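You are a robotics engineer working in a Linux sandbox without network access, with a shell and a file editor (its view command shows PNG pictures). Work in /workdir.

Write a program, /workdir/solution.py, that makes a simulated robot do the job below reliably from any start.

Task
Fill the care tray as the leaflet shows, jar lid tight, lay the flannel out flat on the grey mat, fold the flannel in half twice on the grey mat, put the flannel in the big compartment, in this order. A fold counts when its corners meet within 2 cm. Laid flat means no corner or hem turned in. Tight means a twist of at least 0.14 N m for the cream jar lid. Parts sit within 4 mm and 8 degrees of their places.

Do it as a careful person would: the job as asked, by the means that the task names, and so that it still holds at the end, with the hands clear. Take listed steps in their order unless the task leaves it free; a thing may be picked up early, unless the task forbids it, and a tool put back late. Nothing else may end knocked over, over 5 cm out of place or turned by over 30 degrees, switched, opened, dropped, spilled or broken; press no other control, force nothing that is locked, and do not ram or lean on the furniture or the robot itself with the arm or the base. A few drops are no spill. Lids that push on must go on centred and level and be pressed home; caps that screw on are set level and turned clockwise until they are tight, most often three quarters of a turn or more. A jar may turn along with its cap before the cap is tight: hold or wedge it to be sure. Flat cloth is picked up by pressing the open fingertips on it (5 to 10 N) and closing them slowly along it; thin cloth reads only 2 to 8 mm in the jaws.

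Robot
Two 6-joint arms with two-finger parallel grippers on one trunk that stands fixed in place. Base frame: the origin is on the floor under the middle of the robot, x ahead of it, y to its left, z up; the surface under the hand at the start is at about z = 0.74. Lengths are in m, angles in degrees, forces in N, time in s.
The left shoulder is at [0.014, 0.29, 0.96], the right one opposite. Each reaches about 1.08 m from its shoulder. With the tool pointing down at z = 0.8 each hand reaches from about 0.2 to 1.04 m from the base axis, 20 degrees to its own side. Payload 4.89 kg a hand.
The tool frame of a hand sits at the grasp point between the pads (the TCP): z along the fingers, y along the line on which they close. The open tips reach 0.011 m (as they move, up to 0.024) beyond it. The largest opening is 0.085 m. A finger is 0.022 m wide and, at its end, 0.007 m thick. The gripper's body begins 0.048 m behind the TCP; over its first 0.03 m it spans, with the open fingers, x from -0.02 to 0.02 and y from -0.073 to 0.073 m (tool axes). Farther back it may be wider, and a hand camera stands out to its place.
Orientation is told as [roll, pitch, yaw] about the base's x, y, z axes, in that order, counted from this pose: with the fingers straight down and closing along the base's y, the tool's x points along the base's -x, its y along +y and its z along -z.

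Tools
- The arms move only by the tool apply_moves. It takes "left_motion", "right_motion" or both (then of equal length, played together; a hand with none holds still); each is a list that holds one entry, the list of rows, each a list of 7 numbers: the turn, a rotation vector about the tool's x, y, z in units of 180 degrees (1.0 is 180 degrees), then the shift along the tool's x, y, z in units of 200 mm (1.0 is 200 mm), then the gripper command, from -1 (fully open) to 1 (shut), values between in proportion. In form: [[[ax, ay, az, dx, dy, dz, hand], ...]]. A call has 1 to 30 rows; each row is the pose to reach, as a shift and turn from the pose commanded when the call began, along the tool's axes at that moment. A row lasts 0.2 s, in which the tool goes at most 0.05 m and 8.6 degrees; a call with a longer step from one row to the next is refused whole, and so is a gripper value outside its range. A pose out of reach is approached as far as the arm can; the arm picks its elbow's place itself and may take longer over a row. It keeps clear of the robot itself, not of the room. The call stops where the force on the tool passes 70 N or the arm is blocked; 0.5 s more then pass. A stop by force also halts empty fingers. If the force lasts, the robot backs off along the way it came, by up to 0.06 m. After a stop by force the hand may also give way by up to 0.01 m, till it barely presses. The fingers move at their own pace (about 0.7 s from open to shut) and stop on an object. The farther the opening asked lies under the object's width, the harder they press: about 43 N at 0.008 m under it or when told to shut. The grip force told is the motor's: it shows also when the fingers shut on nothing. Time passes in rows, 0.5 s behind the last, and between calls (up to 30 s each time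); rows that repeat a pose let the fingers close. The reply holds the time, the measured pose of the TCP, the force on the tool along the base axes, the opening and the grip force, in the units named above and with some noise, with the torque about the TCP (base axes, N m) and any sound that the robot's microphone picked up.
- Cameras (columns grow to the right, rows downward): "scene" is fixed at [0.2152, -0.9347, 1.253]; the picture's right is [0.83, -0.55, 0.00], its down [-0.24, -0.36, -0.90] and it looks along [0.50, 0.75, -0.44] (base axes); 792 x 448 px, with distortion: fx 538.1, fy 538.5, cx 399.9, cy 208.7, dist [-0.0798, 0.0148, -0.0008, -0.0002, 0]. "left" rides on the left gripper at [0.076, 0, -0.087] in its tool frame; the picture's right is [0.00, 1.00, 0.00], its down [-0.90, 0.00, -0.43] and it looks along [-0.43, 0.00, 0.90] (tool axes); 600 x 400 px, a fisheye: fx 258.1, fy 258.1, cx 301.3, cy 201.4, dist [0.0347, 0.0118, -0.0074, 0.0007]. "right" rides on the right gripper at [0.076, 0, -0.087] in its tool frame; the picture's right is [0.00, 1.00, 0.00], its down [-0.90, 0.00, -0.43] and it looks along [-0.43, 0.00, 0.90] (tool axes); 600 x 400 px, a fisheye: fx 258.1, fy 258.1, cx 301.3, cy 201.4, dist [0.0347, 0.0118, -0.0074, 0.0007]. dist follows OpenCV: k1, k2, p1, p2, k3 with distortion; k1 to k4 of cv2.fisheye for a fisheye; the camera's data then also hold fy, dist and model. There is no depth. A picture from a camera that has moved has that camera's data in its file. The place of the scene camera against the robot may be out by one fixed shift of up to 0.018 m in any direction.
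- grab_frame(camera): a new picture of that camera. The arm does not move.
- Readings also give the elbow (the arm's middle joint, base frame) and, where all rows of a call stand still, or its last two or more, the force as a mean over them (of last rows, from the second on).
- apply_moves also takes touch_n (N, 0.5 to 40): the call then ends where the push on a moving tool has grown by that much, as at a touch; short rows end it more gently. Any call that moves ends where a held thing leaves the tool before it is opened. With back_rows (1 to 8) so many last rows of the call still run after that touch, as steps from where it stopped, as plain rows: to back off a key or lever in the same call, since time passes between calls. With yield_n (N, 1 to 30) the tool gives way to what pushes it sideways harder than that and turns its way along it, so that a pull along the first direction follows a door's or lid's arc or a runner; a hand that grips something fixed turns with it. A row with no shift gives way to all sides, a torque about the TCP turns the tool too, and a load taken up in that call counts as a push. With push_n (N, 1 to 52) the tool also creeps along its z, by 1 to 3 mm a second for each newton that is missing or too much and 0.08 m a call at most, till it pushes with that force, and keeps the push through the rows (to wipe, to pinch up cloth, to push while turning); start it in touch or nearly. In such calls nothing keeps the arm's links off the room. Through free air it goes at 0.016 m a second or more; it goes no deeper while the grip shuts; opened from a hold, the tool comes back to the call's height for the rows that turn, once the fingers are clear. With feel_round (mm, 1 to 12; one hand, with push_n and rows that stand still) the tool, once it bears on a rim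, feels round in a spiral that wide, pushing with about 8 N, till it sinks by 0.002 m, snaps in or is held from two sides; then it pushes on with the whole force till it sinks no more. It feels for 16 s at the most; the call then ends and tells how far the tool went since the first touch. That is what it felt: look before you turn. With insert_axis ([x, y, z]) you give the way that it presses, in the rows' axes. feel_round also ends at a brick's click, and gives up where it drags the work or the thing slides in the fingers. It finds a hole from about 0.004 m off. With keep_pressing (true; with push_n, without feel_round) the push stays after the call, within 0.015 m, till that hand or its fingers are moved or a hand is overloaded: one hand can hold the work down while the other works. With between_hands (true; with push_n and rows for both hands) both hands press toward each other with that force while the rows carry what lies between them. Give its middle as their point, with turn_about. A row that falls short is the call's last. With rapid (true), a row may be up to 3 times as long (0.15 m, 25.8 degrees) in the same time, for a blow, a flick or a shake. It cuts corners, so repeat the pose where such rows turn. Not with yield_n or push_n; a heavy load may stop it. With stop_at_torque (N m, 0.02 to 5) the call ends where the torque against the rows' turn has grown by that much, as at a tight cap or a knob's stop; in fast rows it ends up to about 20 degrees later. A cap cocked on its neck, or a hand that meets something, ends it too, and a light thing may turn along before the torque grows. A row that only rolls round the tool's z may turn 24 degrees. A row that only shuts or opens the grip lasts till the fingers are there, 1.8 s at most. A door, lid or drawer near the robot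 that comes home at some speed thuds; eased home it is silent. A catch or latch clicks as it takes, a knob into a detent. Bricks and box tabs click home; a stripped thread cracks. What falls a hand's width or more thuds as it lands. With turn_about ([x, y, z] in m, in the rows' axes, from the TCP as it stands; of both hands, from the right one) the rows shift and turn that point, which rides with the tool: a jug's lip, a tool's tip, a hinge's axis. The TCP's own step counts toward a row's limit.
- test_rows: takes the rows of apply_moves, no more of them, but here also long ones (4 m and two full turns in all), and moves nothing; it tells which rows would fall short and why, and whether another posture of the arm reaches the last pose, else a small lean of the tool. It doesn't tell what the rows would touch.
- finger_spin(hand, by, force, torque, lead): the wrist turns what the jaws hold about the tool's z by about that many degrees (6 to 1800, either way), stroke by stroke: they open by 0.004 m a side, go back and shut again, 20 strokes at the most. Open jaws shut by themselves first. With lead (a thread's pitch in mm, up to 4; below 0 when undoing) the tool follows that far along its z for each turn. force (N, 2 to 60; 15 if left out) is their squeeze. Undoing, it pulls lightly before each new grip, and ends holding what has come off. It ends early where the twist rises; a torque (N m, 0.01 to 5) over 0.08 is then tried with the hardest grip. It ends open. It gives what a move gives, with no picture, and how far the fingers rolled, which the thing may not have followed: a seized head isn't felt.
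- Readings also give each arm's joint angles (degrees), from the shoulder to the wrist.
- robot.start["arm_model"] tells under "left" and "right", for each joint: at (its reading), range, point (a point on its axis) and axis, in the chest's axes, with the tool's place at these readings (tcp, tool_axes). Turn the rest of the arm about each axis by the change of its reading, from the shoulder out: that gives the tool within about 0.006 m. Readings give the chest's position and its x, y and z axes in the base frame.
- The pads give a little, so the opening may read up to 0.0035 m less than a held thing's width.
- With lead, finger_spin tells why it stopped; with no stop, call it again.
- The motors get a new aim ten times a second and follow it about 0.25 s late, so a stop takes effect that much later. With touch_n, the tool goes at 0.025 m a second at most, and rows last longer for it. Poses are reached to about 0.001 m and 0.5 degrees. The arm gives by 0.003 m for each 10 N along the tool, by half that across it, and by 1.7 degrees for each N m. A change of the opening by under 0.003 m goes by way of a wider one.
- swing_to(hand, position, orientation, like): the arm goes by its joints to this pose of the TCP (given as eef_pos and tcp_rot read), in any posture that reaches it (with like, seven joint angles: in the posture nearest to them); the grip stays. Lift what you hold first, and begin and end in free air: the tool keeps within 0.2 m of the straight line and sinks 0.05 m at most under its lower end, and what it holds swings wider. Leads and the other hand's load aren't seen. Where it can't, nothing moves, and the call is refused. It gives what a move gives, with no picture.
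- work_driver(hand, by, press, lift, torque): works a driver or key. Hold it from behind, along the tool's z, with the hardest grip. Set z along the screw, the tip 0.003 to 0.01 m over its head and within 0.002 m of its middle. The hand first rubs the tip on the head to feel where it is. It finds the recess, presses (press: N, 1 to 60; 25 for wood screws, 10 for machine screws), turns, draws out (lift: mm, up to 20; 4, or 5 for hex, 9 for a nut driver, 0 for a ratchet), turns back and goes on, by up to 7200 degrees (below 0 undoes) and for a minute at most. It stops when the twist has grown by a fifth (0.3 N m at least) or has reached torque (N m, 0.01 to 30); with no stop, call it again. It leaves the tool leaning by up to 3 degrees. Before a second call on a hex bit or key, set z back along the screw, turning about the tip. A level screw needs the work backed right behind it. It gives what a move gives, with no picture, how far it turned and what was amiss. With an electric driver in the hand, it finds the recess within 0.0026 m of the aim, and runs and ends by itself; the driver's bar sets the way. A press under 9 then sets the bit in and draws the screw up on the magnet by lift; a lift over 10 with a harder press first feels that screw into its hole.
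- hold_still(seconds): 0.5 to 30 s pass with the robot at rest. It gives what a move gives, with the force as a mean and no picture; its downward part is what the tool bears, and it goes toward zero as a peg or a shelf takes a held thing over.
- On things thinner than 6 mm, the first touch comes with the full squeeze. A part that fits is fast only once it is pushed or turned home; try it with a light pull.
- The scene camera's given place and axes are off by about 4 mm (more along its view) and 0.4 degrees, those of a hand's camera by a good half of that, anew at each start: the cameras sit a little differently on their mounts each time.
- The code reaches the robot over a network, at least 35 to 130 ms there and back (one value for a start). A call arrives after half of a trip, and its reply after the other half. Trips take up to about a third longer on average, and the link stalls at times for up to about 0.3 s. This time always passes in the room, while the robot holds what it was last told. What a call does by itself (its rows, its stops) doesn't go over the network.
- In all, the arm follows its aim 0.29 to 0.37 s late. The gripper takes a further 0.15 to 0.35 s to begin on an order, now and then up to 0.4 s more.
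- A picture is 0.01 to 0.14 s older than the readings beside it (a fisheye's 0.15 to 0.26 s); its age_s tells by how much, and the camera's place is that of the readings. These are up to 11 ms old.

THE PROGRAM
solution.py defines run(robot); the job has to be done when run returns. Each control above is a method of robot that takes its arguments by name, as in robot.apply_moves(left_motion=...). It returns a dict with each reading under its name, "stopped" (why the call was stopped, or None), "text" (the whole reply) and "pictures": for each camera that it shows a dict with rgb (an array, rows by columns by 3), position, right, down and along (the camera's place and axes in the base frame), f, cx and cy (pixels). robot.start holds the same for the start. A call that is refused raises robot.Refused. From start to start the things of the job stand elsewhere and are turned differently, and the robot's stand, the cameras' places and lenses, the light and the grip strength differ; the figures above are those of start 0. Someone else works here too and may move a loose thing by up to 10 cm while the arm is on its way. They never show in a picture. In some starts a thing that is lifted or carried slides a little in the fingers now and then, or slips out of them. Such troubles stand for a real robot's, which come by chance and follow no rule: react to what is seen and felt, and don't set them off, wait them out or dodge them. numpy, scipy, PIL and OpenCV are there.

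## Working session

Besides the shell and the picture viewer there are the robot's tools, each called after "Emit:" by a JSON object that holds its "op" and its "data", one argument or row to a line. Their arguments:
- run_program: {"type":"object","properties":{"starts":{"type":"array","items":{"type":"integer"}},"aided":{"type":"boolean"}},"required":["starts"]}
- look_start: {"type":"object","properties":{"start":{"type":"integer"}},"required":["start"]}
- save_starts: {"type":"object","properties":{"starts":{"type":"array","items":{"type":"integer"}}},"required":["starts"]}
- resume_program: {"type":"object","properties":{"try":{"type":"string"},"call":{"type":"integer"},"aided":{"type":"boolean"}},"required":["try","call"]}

Start 0 reads:
clock: 0.0
left_eef_pos: [0.5508, 0.1039, 1.0275]
left_tcp_rot: [0.0, 0.0, 0.1]
left_force: [0.5, -0.2, -0.5]
left_moment: [0.01, 0.01, 0.02]
left_width: 0.0853
left_finger_force: 0.0
left_joint angles: [19.5, 12.4, 0.0, 93.3, 105.7, 90.0, 19.6]
left_elbow: [0.1422, 0.3821, 1.374]
right_eef_pos: [0.6059, -0.4625, 1.0]
right_tcp_rot: [0.0, 0.0, 0.0]
right_force: [-0.6, 0.1, 0.2]
right_moment: [-0.01, 0.01, -0.02]
right_width: 0.0854
right_finger_force: 0.0
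right_joint angles: [-18.7, 8.6, 0.0, 102.0, 110.7, 90.0, -18.6]
right_elbow: [0.1226, -0.4346, 1.3822]
chest position: [-0.0, 0.0002, 0.96]
chest axes: [[1.0, 0.0004, 0.0], [-0.0004, 1.0, 0.0], [0.0, 0.0, 1.0]]
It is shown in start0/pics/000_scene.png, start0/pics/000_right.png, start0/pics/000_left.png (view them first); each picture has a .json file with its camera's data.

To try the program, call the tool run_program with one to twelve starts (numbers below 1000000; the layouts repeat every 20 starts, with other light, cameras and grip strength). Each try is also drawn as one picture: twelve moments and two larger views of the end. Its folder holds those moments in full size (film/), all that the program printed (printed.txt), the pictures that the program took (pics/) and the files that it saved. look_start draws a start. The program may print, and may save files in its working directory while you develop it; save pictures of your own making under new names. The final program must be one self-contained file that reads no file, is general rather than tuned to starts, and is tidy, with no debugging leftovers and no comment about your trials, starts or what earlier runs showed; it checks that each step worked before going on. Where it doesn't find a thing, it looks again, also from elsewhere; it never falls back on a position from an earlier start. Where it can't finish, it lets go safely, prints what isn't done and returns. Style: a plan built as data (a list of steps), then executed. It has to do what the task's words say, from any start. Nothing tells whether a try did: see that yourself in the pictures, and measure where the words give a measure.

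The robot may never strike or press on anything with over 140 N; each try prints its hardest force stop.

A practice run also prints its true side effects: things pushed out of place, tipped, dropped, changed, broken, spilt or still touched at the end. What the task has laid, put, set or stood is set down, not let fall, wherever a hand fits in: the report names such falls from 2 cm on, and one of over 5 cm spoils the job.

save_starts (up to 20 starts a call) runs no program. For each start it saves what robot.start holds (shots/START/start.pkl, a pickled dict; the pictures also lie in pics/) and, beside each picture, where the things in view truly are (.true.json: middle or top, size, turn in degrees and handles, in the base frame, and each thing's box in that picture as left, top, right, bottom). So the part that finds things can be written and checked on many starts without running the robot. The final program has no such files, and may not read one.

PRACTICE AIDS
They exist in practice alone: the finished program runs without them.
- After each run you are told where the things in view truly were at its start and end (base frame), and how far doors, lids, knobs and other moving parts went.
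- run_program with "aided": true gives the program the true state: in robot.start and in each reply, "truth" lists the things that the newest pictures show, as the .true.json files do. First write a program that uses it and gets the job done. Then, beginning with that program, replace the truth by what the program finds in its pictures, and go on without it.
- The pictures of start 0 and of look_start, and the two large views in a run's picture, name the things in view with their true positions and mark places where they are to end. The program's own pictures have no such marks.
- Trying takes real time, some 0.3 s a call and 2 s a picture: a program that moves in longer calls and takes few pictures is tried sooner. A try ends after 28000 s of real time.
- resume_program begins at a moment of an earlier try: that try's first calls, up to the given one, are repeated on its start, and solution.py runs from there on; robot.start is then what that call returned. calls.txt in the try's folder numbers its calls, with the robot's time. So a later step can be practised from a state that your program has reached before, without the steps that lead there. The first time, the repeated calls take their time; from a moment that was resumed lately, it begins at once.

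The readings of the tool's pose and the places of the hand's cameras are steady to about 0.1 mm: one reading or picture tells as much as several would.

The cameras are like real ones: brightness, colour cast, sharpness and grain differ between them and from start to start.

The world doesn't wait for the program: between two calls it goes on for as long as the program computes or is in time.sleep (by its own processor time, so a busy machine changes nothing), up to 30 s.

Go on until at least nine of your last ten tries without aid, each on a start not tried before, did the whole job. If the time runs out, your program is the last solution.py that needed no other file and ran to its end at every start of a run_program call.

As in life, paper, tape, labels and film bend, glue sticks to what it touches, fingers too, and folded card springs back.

```bash
cd /workdir; ls -laR . | head -50; cat start0/pics/*.json; nproc; free -g; python3 -V; python3 -c "import cv2, numpy, scipy; print(cv2.__version__, numpy.__version__, scipy.__version__)"; pip list 2>/dev/null
```

```text
.:
total 16
drwxr-xr-x  4 agent agent 4096 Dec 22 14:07 .
drwxr-xr-x 22 root  root  4096 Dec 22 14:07 ..
drwxr-xr-x  2 agent agent 4096 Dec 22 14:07 pics
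drwxr-xr-x  3 agent agent 4096 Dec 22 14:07 start0

./pics:
total 8
drwxr-xr-x 2 agent agent 4096 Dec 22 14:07 .
drwxr-xr-x 4 agent agent 4096 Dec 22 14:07 ..

./start0:
total 12
drwxr-xr-x 3 agent agent 4096 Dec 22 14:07 .
drwxr-xr-x 4 agent agent 4096 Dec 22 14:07 ..
drwxr-xr-x 2 agent agent 4096 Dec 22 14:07 pics

./start0/pics:
total 1108
drwxr-xr-x 2 agent agent   4096 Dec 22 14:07 .
drwxr-xr-x 3 agent agent   4096 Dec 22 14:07 ..
-rw-r--r-- 1 agent agent    269 Jan  1  1970 000_left.json
-rw-r--r-- 1 agent agent 318930 Jan  1  1970 000_left.png
-rw-r--r-- 1 agent agent    272 Jan  1  1970 000_right.json
-rw-r--r-- 1 agent agent 318496 Jan  1  1970 000_right.png
-rw-r--r-- 1 agent agent    276 Jan  1  1970 000_scene.json
-rw-r--r-- 1 agent agent 473624 Jan  1  1970 000_scene.png
{"position": [0.4753, 0.1035, 1.114], "right": [-0.0015, 1.0, 0.0015], "down": [0.9025, 0.0008, 0.4309], "along": [0.4309, 0.002, -0.9025], "f": 258.1, "cx": 301.3, "cy": 201.4, "fy": 258.1, "dist": [0.0347, 0.0118, -0.0074, 0.0007], "model": "fisheye", "age_s": 0.224}{"position": [0.5301, -0.4622, 1.0874], "right": [-0.0005, 1.0, 0.0022], "down": [0.9023, -0.0005, 0.4311], "along": [0.4311, 0.0022, -0.9023], "f": 258.1, "cx": 301.3, "cy": 201.4, "fy": 258.1, "dist": [0.0347, 0.0118, -0.0074, 0.0007], "model": "fisheye", "age_s": 0.21}{"position": [0.2152, -0.9347, 1.253], "right": [0.8321, -0.5547, 0.0], "down": [-0.243, -0.3645, -0.8989], "along": [0.4986, 0.748, -0.4381], "f": 538.1, "cx": 399.9, "cy": 208.7, "fy": 538.5, "dist": [-0.0798, 0.0148, -0.0008, -0.0002, 0], "model": "radial", "age_s": 0.047}2
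               total        used        free      shared  buff/cache   available
Mem:               3           0           3           0           0           3
Swap:              0           0           0
Python 3.13.15
4.12.0 2.3.5 1.16.1
```

View /workdir/start0/pics/000_scene.png

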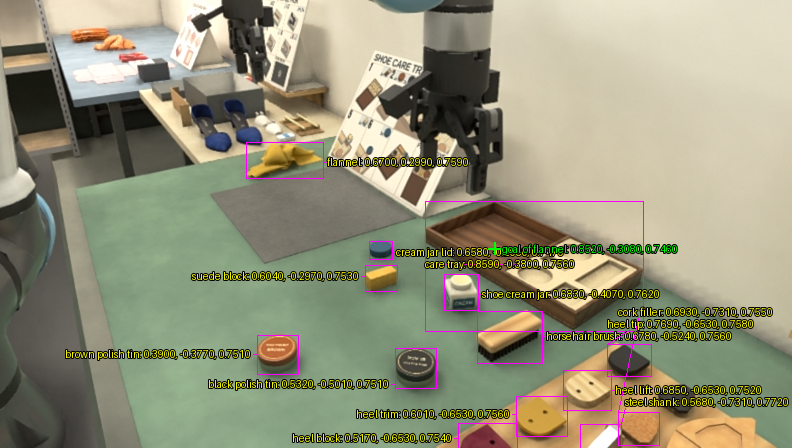

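View /workdir/start0/pics/000_right.png

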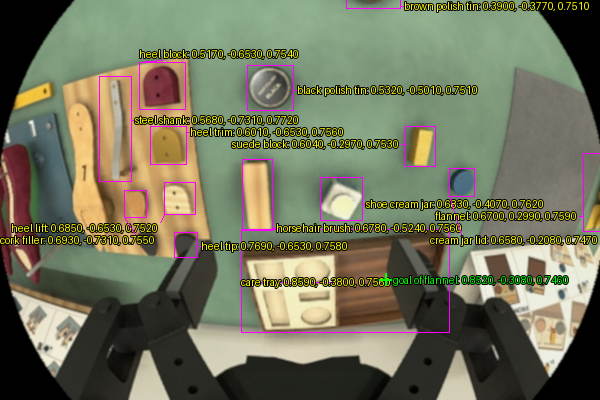

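View /workdir/start0/pics/000_left.png

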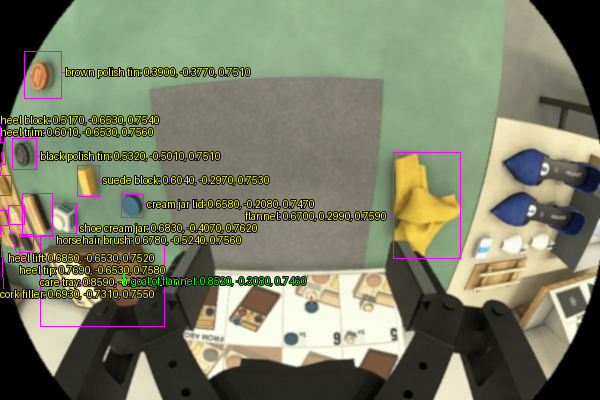

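Emit:
{"op": "save_starts", "data": {
  "starts": [0,1,2,3,4,5,6,7,8,9,10,11,12,13,14,15,16,17,18,19]
}}

```text
shots/0: start.pkl, pics/000_scene.true.json, pics/000_right.true.json, pics/000_left.true.json
shots/1: start.pkl, pics/000_scene.true.json, pics/000_right.true.json, pics/000_left.true.json
shots/2: start.pkl, pics/000_scene.true.json, pics/000_right.true.json, pics/000_left.true.json
shots/3: start.pkl, pics/000_scene.true.json, pics/000_right.true.json, pics/000_left.true.json
shots/4: start.pkl, pics/000_scene.true.json, pics/000_right.true.json, pics/000_left.true.json
shots/5: start.pkl, pics/000_scene.true.json, pics/000_right.true.json, pics/000_left.true.json
shots/6: start.pkl, pics/000_scene.true.json, pics/000_right.true.json, pics/000_left.true.json
shots/7: start.pkl, pics/000_scene.true.json, pics/000_right.true.json, pics/000_left.true.json
shots/8: start.pkl, pics/000_scene.true.json, pics/000_right.true.json, pics/000_left.true.json
shots/9: start.pkl, pics/000_scene.true.json, pics/000_right.true.json, pics/000_left.true.json
shots/10: start.pkl, pics/000_scene.true.json, pics/000_right.true.json, pics/000_left.true.json
shots/11: start.pkl, pics/000_scene.true.json, pics/000_right.true.json, pics/000_left.true.json
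shots/12: start.pkl, pics/000_scene.true.json, pics/000_right.true.json, pics/000_left.true.json
shots/13: start.pkl, pics/000_scene.true.json, pics/000_right.true.json, pics/000_left.true.json
shots/14: start.pkl, pics/000_scene.true.json, pics/000_right.true.json, pics/000_left.true.json
shots/15: start.pkl, pics/000_scene.true.json, pics/000_right.true.json, pics/000_left.true.json
shots/16: start.pkl, pics/000_scene.true.json, pics/000_right.true.json, pics/000_left.true.json
shots/17: start.pkl, pics/000_scene.true.json, pics/000_right.true.json, pics/000_left.true.json
shots/18: start.pkl, pics/000_scene.true.json, pics/000_right.true.json, pics/000_left.true.json
shots/19: start.pkl, pics/000_scene.true.json, pics/000_right.true.json, pics/000_left.true.json
```

Emit:
{"op": "look_start", "data": {
  "start": 1
}}

```text
clock: 0.0
left_eef_pos: [0.5392, 0.1528, 0.9979]
left_tcp_rot: [0.0, 0.0, 0.0]
left_force: [0.2, -0.2, 0.1]
left_moment: [0.0, 0.0, -0.04]
left_width: 0.0854
left_finger_force: 0.0
left_joint angles: [15.0, 8.9, 0.0, 102.0, 110.9, 90.0, 15.0]
left_elbow: [0.1181, 0.3959, 1.3801]
right_eef_pos: [0.6184, -0.3305, 1.0807]
right_tcp_rot: [0.0, 0.0, 0.0]
right_force: [0.6, -0.5, 0.1]
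right_moment: [0.01, 0.01, -0.02]
right_width: 0.0853
right_finger_force: 0.0
right_joint angles: [-4.6, 8.3, 0.0, 90.2, 98.5, 90.0, -4.6]
right_elbow: [0.125, -0.4192, 1.3807]
chest position: [0.0, 0.0, 0.96]
chest axes: [[1.0, 0.0004, 0.0], [-0.0004, 1.0, 0.0], [0.0, 0.0, 1.0]]
pictures: runs/002_start1/pics/000_scene.png, runs/002_start1/pics/000_right.png, runs/002_start1/pics/000_left.png
```

```bash
cd /workdir; ls -R shots/0 runs; cat shots/0/pics/000_scene.true.json; echo; cat shots/0/pics/000_right.true.json; echo; python3 -c "
import pickle
d=pickle.load(open('shots/0/start.pkl','rb'))
for k,v in d.items():
    if k=='pictures':
        for c,p in v.items(): print(c,{a:(b if a!='rgb' else b.shape) for a,b in p.items()})
    else: print(k,repr(v))
"
```

```text
runs:
002_start1

runs/002_start1:
pics

runs/002_start1/pics:
000_left.json
000_left.png
000_right.json
000_right.png
000_scene.json
000_scene.png

shots/0:
pics
start.pkl

shots/0/pics:
000_left.json
000_left.png
000_left.true.json
000_right.json
000_right.png
000_right.true.json
000_scene.json
000_scene.png
000_scene.true.json
{"time_s": 0.0, "things": [{"name": "care tray", "centre": [0.859, -0.38, 0.756], "size": [0.192, 0.336, 0.032], "yaw": -175.0, "tilt": 0, "foot_top_z": [0.74, 0.772], "box": [425, 201, 643, 331]}, {"name": "black polish tin", "centre": [0.532, -0.501, 0.751], "size": [0.054, 0.054, 0.023], "yaw": 137.0, "tilt": 0, "foot_top_z": [0.74, 0.763], "box": [395, 348, 436, 388]}, {"name": "brown polish tin", "centre": [0.39, -0.377, 0.751], "size": [0.054, 0.054, 0.023], "yaw": -32.0, "tilt": 0, "foot_top_z": [0.74, 0.763], "box": [257, 335, 298, 374]}, {"name": "suede block", "centre": [0.604, -0.297, 0.753], "size": [0.021, 0.05, 0.026], "yaw": -93.0, "tilt": 0, "foot_top_z": [0.74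, 0.766], "box": [365, 265, 397, 291]}, {"name": "horsehair brush", "centre": [0.678, -0.524, 0.756], "size": [0.1, 0.034, 0.032], "yaw": -179.0, "tilt": 0, "foot_top_z": [0.74, 0.772], "box": [477, 311, 542, 363]}, {"name": "shoe cream jar", "centre": [0.683, -0.407, 0.762], "size": [0.044, 0.044, 0.044], "yaw": 66.0, "tilt": 0, "foot_top_z": [0.74, 0.784], "box": [444, 274, 478, 310]}, {"name": "cream jar lid", "centre": [0.658, -0.208, 0.747], "size": [0.041, 0.041, 0.014], "yaw": -106.0, "tilt": 0, "foot_top_z": [0.74, 0.754], "box": [369, 241, 392, 259]}, {"name": "flannel", "centre": [0.67, 0.299, 0.759], "corners": [[0.569, 0.283, 0.743], [0.581, 0.246, 0.745], [0.777, 0.274, 0.741], [0.767, 0.339, 0.741]], "top_z": 0.802, "own_corners": [[0.569, 0.283, 0.743], [0.67, 0.268, 0.741], [0.777, 0.274, 0.741], [0.64, 0.371, 0.741]], "lies_open": 0.24, "box": [246, 142, 323, 178]}, {"name": "grey mat", "top": [0.628, 0.045, 0.742], "size": [0.35, 0.33], "yaw": -90.0}, {"name": "big compartment", "top": [0.852, -0.308, 0.746], "size": [0.18, 0.18], "yaw": -175.0}, {"name": "heel trim", "centre": [0.601, -0.653, 0.756], "size": [0.046, 0.05, 0.004], "yaw": -90.0, "tilt": 0, "foot_top_z": [0.754, 0.758], "box": [516, 396, 567, 436]}, {"name": "heel lift", "centre": [0.685, -0.653, 0.752], "size": [0.045, 0.049, 0.012], "yaw": -90.0, "tilt": 0, "foot_top_z": [0.746, 0.758], "box": [563, 370, 611, 410]}, {"name": "heel block", "centre": [0.517, -0.653, 0.754], "size": [0.051, 0.055, 0.016], "yaw": -90.0, "tilt": 0, "foot_top_z": [0.746, 0.762], "box": [458, 423, 517, 459]}, {"name": "heel tip", "centre": [0.769, -0.653, 0.758], "size": [0.042, 0.047, 0.008], "yaw": -90.0, "tilt": 0, "foot_top_z": [0.754, 0.762], "box": [607, 344, 651, 376]}, {"name": "steel shank", "centre":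 [0.568, -0.731, 0.772], "size": [0.014, 0.142, 0.036], "yaw": -90.0, "tilt": 0, "foot_top_z": [0.754, 0.79], "box": [580, 424, 621, 457]}, {"name": "cork filler", "centre": [0.693, -0.731, 0.755], "size": [0.041, 0.046, 0.003], "yaw": -90.0, "tilt": 0, "foot_top_z": [0.754, 0.757], "box": [618, 412, 659, 445]}]}
{"time_s": 0.0, "things": [{"name": "care tray", "centre": [0.859, -0.38, 0.756], "size": [0.192, 0.336, 0.032], "yaw": -175.0, "tilt": 0, "foot_top_z": [0.74, 0.772], "box": [241, 229, 449, 332]}, {"name": "black polish tin", "centre": [0.532, -0.501, 0.751], "size": [0.054, 0.054, 0.023], "yaw": 137.0, "tilt": 0, "foot_top_z": [0.74, 0.763], "box": [247, 65, 293, 110]}, {"name": "brown polish tin", "centre": [0.39, -0.377, 0.751], "size": [0.054, 0.054, 0.023], "yaw": -32.0, "tilt": 0, "foot_top_z": [0.74, 0.763], "box": [346, -42, 400, 8]}, {"name": "suede block", "centre": [0.604, -0.297, 0.753], "size": [0.021, 0.05, 0.026], "yaw": -93.0, "tilt": 0, "foot_top_z": [0.74, 0.766], "box": [405, 126, 435, 166]}, {"name": "horsehair brush", "centre": [0.678, -0.524, 0.756], "size": [0.1, 0.034, 0.032], "yaw": -179.0, "tilt": 0, "foot_top_z": [0.74, 0.772], "box": [242, 159, 272, 230]}, {"name": "shoe cream jar", "centre": [0.683, -0.407, 0.762], "size": [0.044, 0.044, 0.044], "yaw": 66.0, "tilt": 0, "foot_top_z": [0.74, 0.784], "box": [320, 177, 362, 220]}, {"name": "cream jar lid", "centre": [0.658, -0.208, 0.747], "size": [0.041, 0.041, 0.014], "yaw": -106.0, "tilt": 0, "foot_top_z": [0.74, 0.754], "box": [449, 168, 474, 196]}, {"name": "flannel", "centre": [0.67, 0.299, 0.759], "corners": [[0.569, 0.283, 0.743], [0.581, 0.246, 0.745], [0.777, 0.274, 0.741], [0.767, 0.339, 0.741]], "top_z": 0.802, "own_corners": [[0.569, 0.283, 0.743], [0.67, 0.268, 0.741], [0.777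, 0.274, 0.741], [0.64, 0.371, 0.741]], "lies_open": 0.24, "box": [583, 153, 608, 231]}, {"name": "grey mat", "top": [0.628, 0.045, 0.742], "size": [0.35, 0.33], "yaw": -90.0}, {"name": "big compartment", "top": [0.852, -0.308, 0.746], "size": [0.18, 0.18], "yaw": -175.0}, {"name": "heel trim", "centre": [0.601, -0.653, 0.756], "size": [0.046, 0.05, 0.004], "yaw": -90.0, "tilt": 0, "foot_top_z": [0.754, 0.758], "box": [150, 126, 186, 164]}, {"name": "heel lift", "centre": [0.685, -0.653, 0.752], "size": [0.045, 0.049, 0.012], "yaw": -90.0, "tilt": 0, "foot_top_z": [0.746, 0.758], "box": [164, 182, 195, 214]}, {"name": "heel block", "centre": [0.517, -0.653, 0.754], "size": [0.051, 0.055, 0.016], "yaw": -90.0, "tilt": 0, "foot_top_z": [0.746, 0.762], "box": [139, 62, 185, 109]}, {"name": "heel tip", "centre": [0.769, -0.653, 0.758], "size": [0.042, 0.047, 0.008], "yaw": -90.0, "tilt": 0, "foot_top_z": [0.754, 0.762], "box": [174, 232, 197, 257]}, {"name": "steel shank", "centre": [0.568, -0.731, 0.772], "size": [0.014, 0.142, 0.036], "yaw": -90.0, "tilt": 0, "foot_top_z": [0.754, 0.79], "box": [99, 76, 131, 181]}, {"name": "cork filler", "centre": [0.693, -0.731, 0.755], "size": [0.041, 0.046, 0.003], "yaw": -90.0, "tilt": 0, "foot_top_z": [0.754, 0.757], "box": [124, 190, 146, 217]}]}
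stopped None
text 'clock: 0.0\nleft_eef_pos: [0.5508, 0.1039, 1.0275]\nleft_tcp_rot: [0.0, 0.0, 0.1]\nleft_force: [0.5, -0.2, -0.5]\nleft_moment: [0.01, 0.01, 0.02]\nleft_width: 0.0853\nleft_finger_force: 0.0\nleft_joint angles: [19.5, 12.4, 0.0, 93.3, 105.7, 90.0, 19.6]\nleft_elbow: [0.1422, 0.3821, 1.374]\nright_eef_pos: [0.6059, -0.4625, 1.0]\nright_tcp_rot: [0.0, 0.0, 0.0]\nright_force: [-0.6, 0.1, 0.2]\nright_moment: [-0.01, 0.01, -0.02]\nright_width: 0.0854\nright_finger_force: 0.0\nright_joint angles: [-18.7, 8.6, 0.0, 102.0, 110.7, 90.0, -18.6]\nright_elbow: [0.1226, -0.4346, 1.3822]\nchest position: [-0.0, 0.0002, 0.96]\nchest axes: [[1.0, 0.0004, 0.0], [-0.0004, 1.0, 0.0], [0.0, 0.0, 1.0]]'
clock 0.0
left_eef_pos [0.5508, 0.1039, 1.0275]
left_tcp_rot [0.0, 0.0, 0.1]
left_force [0.5, -0.2, -0.5]
left_moment [0.01, 0.01, 0.02]
left_width 0.0853
left_finger_force 0.0
left_joint angles [19.5, 12.4, 0.0, 93.3, 105.7, 90.0, 19.6]
left_elbow [0.1422, 0.3821, 1.374]
right_eef_pos [0.6059, -0.4625, 1.0]
right_tcp_rot [0.0, 0.0, 0.0]
right_force [-0.6, 0.1, 0.2]
right_moment [-0.01, 0.01, -0.02]
right_width 0.0854
right_finger_force 0.0
right_joint angles [-18.7, 8.6, 0.0, 102.0, 110.7, 90.0, -18.6]
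right_elbow [0.1226, -0.4346, 1.3822]
chest position [-0.0, 0.0002, 0.96]
chest axes [[1.0, 0.0004, 0.0], [-0.0004, 1.0, 0.0], [0.0, 0.0, 1.0]]
scene {'position': array([ 0.2152, -0.9347,  1.253 ]), 'right': array([ 0.8321, -0.5547,  0.    ]), 'down': array([-0.243 , -0.3645, -0.8989]), 'along': array([ 0.4986,  0.748 , -0.4381]), 'f': 538.1, 'cx': 399.9, 'cy': 208.7, 'fy': 538.5, 'dist': array([-0.0798,  0.0148, -0.0008, -0.0002,  0.    ]), 'model': 'radial', 'age_s': 0.047, 'rgb': (448, 792, 3)}
right {'position': array([ 0.5301, -0.4622,  1.0874]), 'right': array([-5.0e-04,  1.0e+00,  2.2e-03]), 'down': array([ 9.023e-01, -5.000e-04,  4.311e-01]), 'along': array([ 0.4311,  0.0022, -0.9023]), 'f': 258.1, 'cx': 301.3, 'cy': 201.4, 'fy': 258.1, 'dist': array([ 0.0347,  0.0118, -0.0074,  0.0007]), 'model': 'fisheye', 'age_s': 0.21, 'rgb': (400, 600, 3)}
left {'position': array([0.4753, 0.1035, 1.114 ]), 'right': array([-0.0015,  1.    ,  0.0015]), 'down': array([9.025e-01, 8.000e-04, 4.309e-01]), 'along': array([ 0.4309,  0.002 , -0.9025]), 'f': 258.1, 'cx': 301.3, 'cy': 201.4, 'fy': 258.1, 'dist': array([ 0.0347,  0.0118, -0.0074,  0.0007]), 'model': 'fisheye', 'age_s': 0.224, 'rgb': (400, 600, 3)}
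arm_model {'left': {'at': [19.55, 12.36, 0.0, 93.27, 105.66, 89.99, 19.58], 'range': [[-170.0, 170.0], [-95.0, 112.0], [0.0, 0.0], [2.0, 164.0], [-66.0, 273.0], [-170.0, 170.0], [-175.0, 175.0]], 'point': [[0.06, 0.42, 0.0], [0.0138, 0.29, 0.0], [0.0138, 0.29, 0.0], [0.1434, 0.383, 0.4151], [0.4991, 0.2567, 0.3095], [0.4567, 0.137, 0.3095], [0.5509, 0.1035, 0.2095]], 'axis': [[0.0, 0.0, -1.0], [0.3346, 0.9424, 0.0], [0.0, 0.0, 0.0], [0.3346, 0.9424, 0.0], [-0.3346, -0.9424, 0.0], [0.9424, -0.3346, 0.0004], [-0.0003, 0.0003, 1.0]], 'slides': [False, False, False, False, False, False, False], 'tcp': [0.551, 0.1034, 0.0675], 'tool_axes': [[-1.0, -0.0005, -0.0003], [-0.0005, 1.0, -0.0003], [0.0003, -0.0003, -1.0]]}, 'right': {'at': [-18.67, 8.61, 0.0, 102.02, 110.66, 89.97, -18.64], 'range': [[-170.0, 170.0], [-95.0, 112.0], [0.0, 0.0], [2.0, 164.0], [-66.0, 273.0], [-170.0, 170.0], [-175.0, 175.0]], 'point': [[0.06, -0.42, 0.0], [0.1042, -0.2893, 0.0], [0.1042, -0.2893, 0.0], [0.1225, -0.4337, 0.4202], [0.4701, -0.5512, 0.2821], [0.5107, -0.4308, 0.2821], [0.6056, -0.4628, 0.1821]], 'axis': [[0.0, 0.0, 1.0], [0.3201, 0.9474, 0.0], [0.0, 0.0, 0.0], [0.3201, 0.9474, 0.0], [-0.3201, -0.9474, 0.0], [-0.9474, 0.3201, -0.0005], [0.0007, 0.0004, -1.0]], 'slides': [False, False, False, False, False, False, False], 'tcp': [0.6057, -0.4628, 0.0401], 'tool_axes': [[-1.0, 0.0005, -0.0007], [0.0005, 1.0, 0.0004], [0.0007, 0.0004, -1.0]]}}
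```

View /workdir/runs/002_start1/pics/000_scene.png

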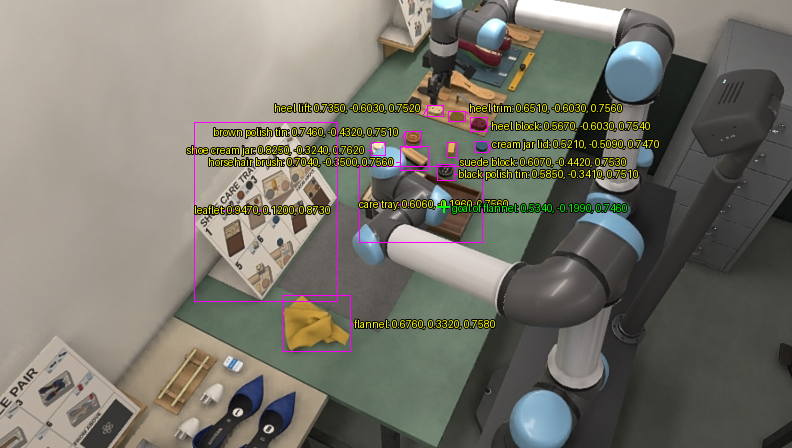

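```bash
cd /workdir; mkdir -p dev view; cat > dev/mont.py <<'E'
import cv2, numpy as np, sys
def mont(files, cols, out, scale=1.0, labels=None):
    ims=[cv2.imread(f) if isinstance(f,str) else f for f in files]
    ims=[cv2.resize(i,None,fx=scale,fy=scale,interpolation=cv2.INTER_AREA if scale<1 else cv2.INTER_CUBIC) for i in ims]
    h=max(i.shape[0] for i in ims); w=max(i.shape[1] for i in ims)
    rows=(len(ims)+cols-1)//cols
    M=np.zeros((rows*h,cols*w,3),np.uint8)
    for k,i in enumerate(ims):
        r,c=divmod(k,cols); M[r*h:r*h+i.shape[0],c*w:c*w+i.shape[1]]=i
        if labels: cv2.putText(M,str(labels[k]),(c*w+5,r*h+20),0,0.6,(0,0,255),2)
    cv2.imwrite(out,M)
E
python3 -c "
import sys; sys.path.insert(0,'dev')
from mont import *
mont([f'shots/{i}/pics/000_scene.png' for i in range(20)],4,'view/scenes.png',0.6,list(range(20)))
mont([f'shots/{i}/pics/000_right.png' for i in range(20)],4,'view/rights.png',0.8,list(range(20)))
mont([f'shots/{i}/pics/000_left.png' for i in range(20)],4,'view/lefts.png',0.8,list(range(20)))
"
python3 - <<'E'
import json,pickle
for i in range(20):
    T={}
    for c in ('scene','left','right'):
        for t in json.load(open(f'/workdir/shots/{i}/pics/000_{c}.true.json'))['things']: T[t['name']]=t
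    d=pickle.load(open(f'/workdir/shots/{i}/start.pkl','rb'))
    print('==',i,d['left_eef_pos'],d['right_eef_pos'],d['pictures']['scene']['position'],d['chest position'])
    for n in ['care tray','big compartment','grey mat','leaflet','black polish tin','brown polish tin','suede block','horsehair brush','shoe cream jar','cream jar lid']:
        t=T.get(n)
        print('  ',n[:12],t and (t.get('centre',t.get('top')),t['size'],t['yaw']))
    t=T['flannel']; print('   fl',t['centre'],t['lies_open'],t['top_z'])
    if i==3: break
E
```

```text
== 0 [0.5508, 0.1039, 1.0275] [0.6059, -0.4625, 1.0] [ 0.2152 -0.9347  1.253 ] [-0.0, 0.0002, 0.96]
   care tray ([0.859, -0.38, 0.756], [0.192, 0.336, 0.032], -175.0)
   big compartm ([0.852, -0.308, 0.746], [0.18, 0.18], -175.0)
   grey mat ([0.628, 0.045, 0.742], [0.35, 0.33], -90.0)
   leaflet None
   black polish ([0.532, -0.501, 0.751], [0.054, 0.054, 0.023], 137.0)
   brown polish ([0.39, -0.377, 0.751], [0.054, 0.054, 0.023], -32.0)
   suede block ([0.604, -0.297, 0.753], [0.021, 0.05, 0.026], -93.0)
   horsehair br ([0.678, -0.524, 0.756], [0.1, 0.034, 0.032], -179.0)
   shoe cream j ([0.683, -0.407, 0.762], [0.044, 0.044, 0.044], 66.0)
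   cream jar li ([0.658, -0.208, 0.747], [0.041, 0.041, 0.014], -106.0)
   fl [0.67, 0.299, 0.759] 0.24 0.802
== 1 [0.5392, 0.1528, 0.9979] [0.6184, -0.3305, 1.0807] [0.1371 0.9263 2.184 ] [0.0, 0.0, 0.96]
   care tray ([0.606, -0.196, 0.756], [0.192, 0.336, 0.032], -88.0)
   big compartm ([0.534, -0.199, 0.746], [0.18, 0.18], -88.0)
   grey mat ([0.678, 0.095, 0.742], [0.35, 0.33], -90.0)
   leaflet ([0.947, 0.12, 0.873], [0.42, 0.193, 0.265], -90.0)
   black polish ([0.585, -0.341, 0.751], [0.054, 0.054, 0.023], -90.0)
   brown polish ([0.746, -0.432, 0.751], [0.054, 0.054, 0.023], 10.0)
   suede block ([0.607, -0.442, 0.753], [0.021, 0.05, 0.026], -165.0)
   horsehair br ([0.704, -0.35, 0.756], [0.1, 0.034, 0.032], -16.0)
   shoe cream j ([0.825, -0.324, 0.762], [0.044, 0.044, 0.044], 128.0)
   cream jar li ([0.521, -0.509, 0.747], [0.041, 0.041, 0.014], -135.0)
   fl [0.676, 0.332, 0.758] 0.25 0.791
== 2 [0.5217, 0.2054, 1.0158] [0.5097, -0.2337, 1.0276] [ 0.024  -0.7373  1.3842] [0.0002, -0.0, 0.9598]
   care tray ([0.616, -0.1, 0.758], [0.192, 0.336, 0.032], 161.0)
   big compartm ([0.64, -0.032, 0.748], [0.18, 0.18], 161.0)
   grey mat ([0.678, 0.095, 0.742], [0.35, 0.33], -90.0)
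   leaflet None
   black polish ([0.573, -0.377, 0.751], [0.054, 0.054, 0.023], 146.0)
   brown polish ([0.844, -0.252, 0.751], [0.054, 0.054, 0.023], 104.0)
   suede block ([0.763, -0.36, 0.753], [0.021, 0.05, 0.026], 151.0)
   horsehair br ([0.439, -0.371, 0.756], [0.1, 0.034, 0.032], 132.0)
   shoe cream j ([0.774, -0.455, 0.762], [0.044, 0.044, 0.044], -128.0)
   cream jar li ([0.693, -0.52, 0.747], [0.041, 0.041, 0.014], 81.0)
   fl [0.685, 0.362, 0.759] 0.23 0.802
== 3 [0.6442, 0.0588, 1.0072] [0.5654, -0.489, 1.006] [0.1044 0.6893 2.2265] [0.0001, 0.0, 0.9601]
   care tray ([0.682, -0.304, 0.756], [0.192, 0.336, 0.032], -89.0)
   big compartm ([0.61, -0.305, 0.746], [0.18, 0.18], -89.0)
   grey mat ([0.728, -0.005, 0.742], [0.35, 0.33], -90.0)
   leaflet ([0.992, 0.0, 0.873], [0.42, 0.193, 0.265], -92.0)
   black polish ([0.433, -0.412, 0.751], [0.054, 0.054, 0.023], 48.0)
   brown polish ([0.594, -0.578, 0.751], [0.054, 0.054, 0.023], -95.0)
   suede block ([0.701, -0.591, 0.753], [0.021, 0.05, 0.026], 53.0)
   horsehair br ([0.735, -0.507, 0.756], [0.1, 0.034, 0.032], -15.0)
   shoe cream j ([0.985, -0.354, 0.762], [0.044, 0.044, 0.044], 102.0)
   cream jar li ([0.845, -0.573, 0.747], [0.041, 0.041, 0.014], -156.0)
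   fl [0.737, 0.224, 0.757] 0.25 0.792
```

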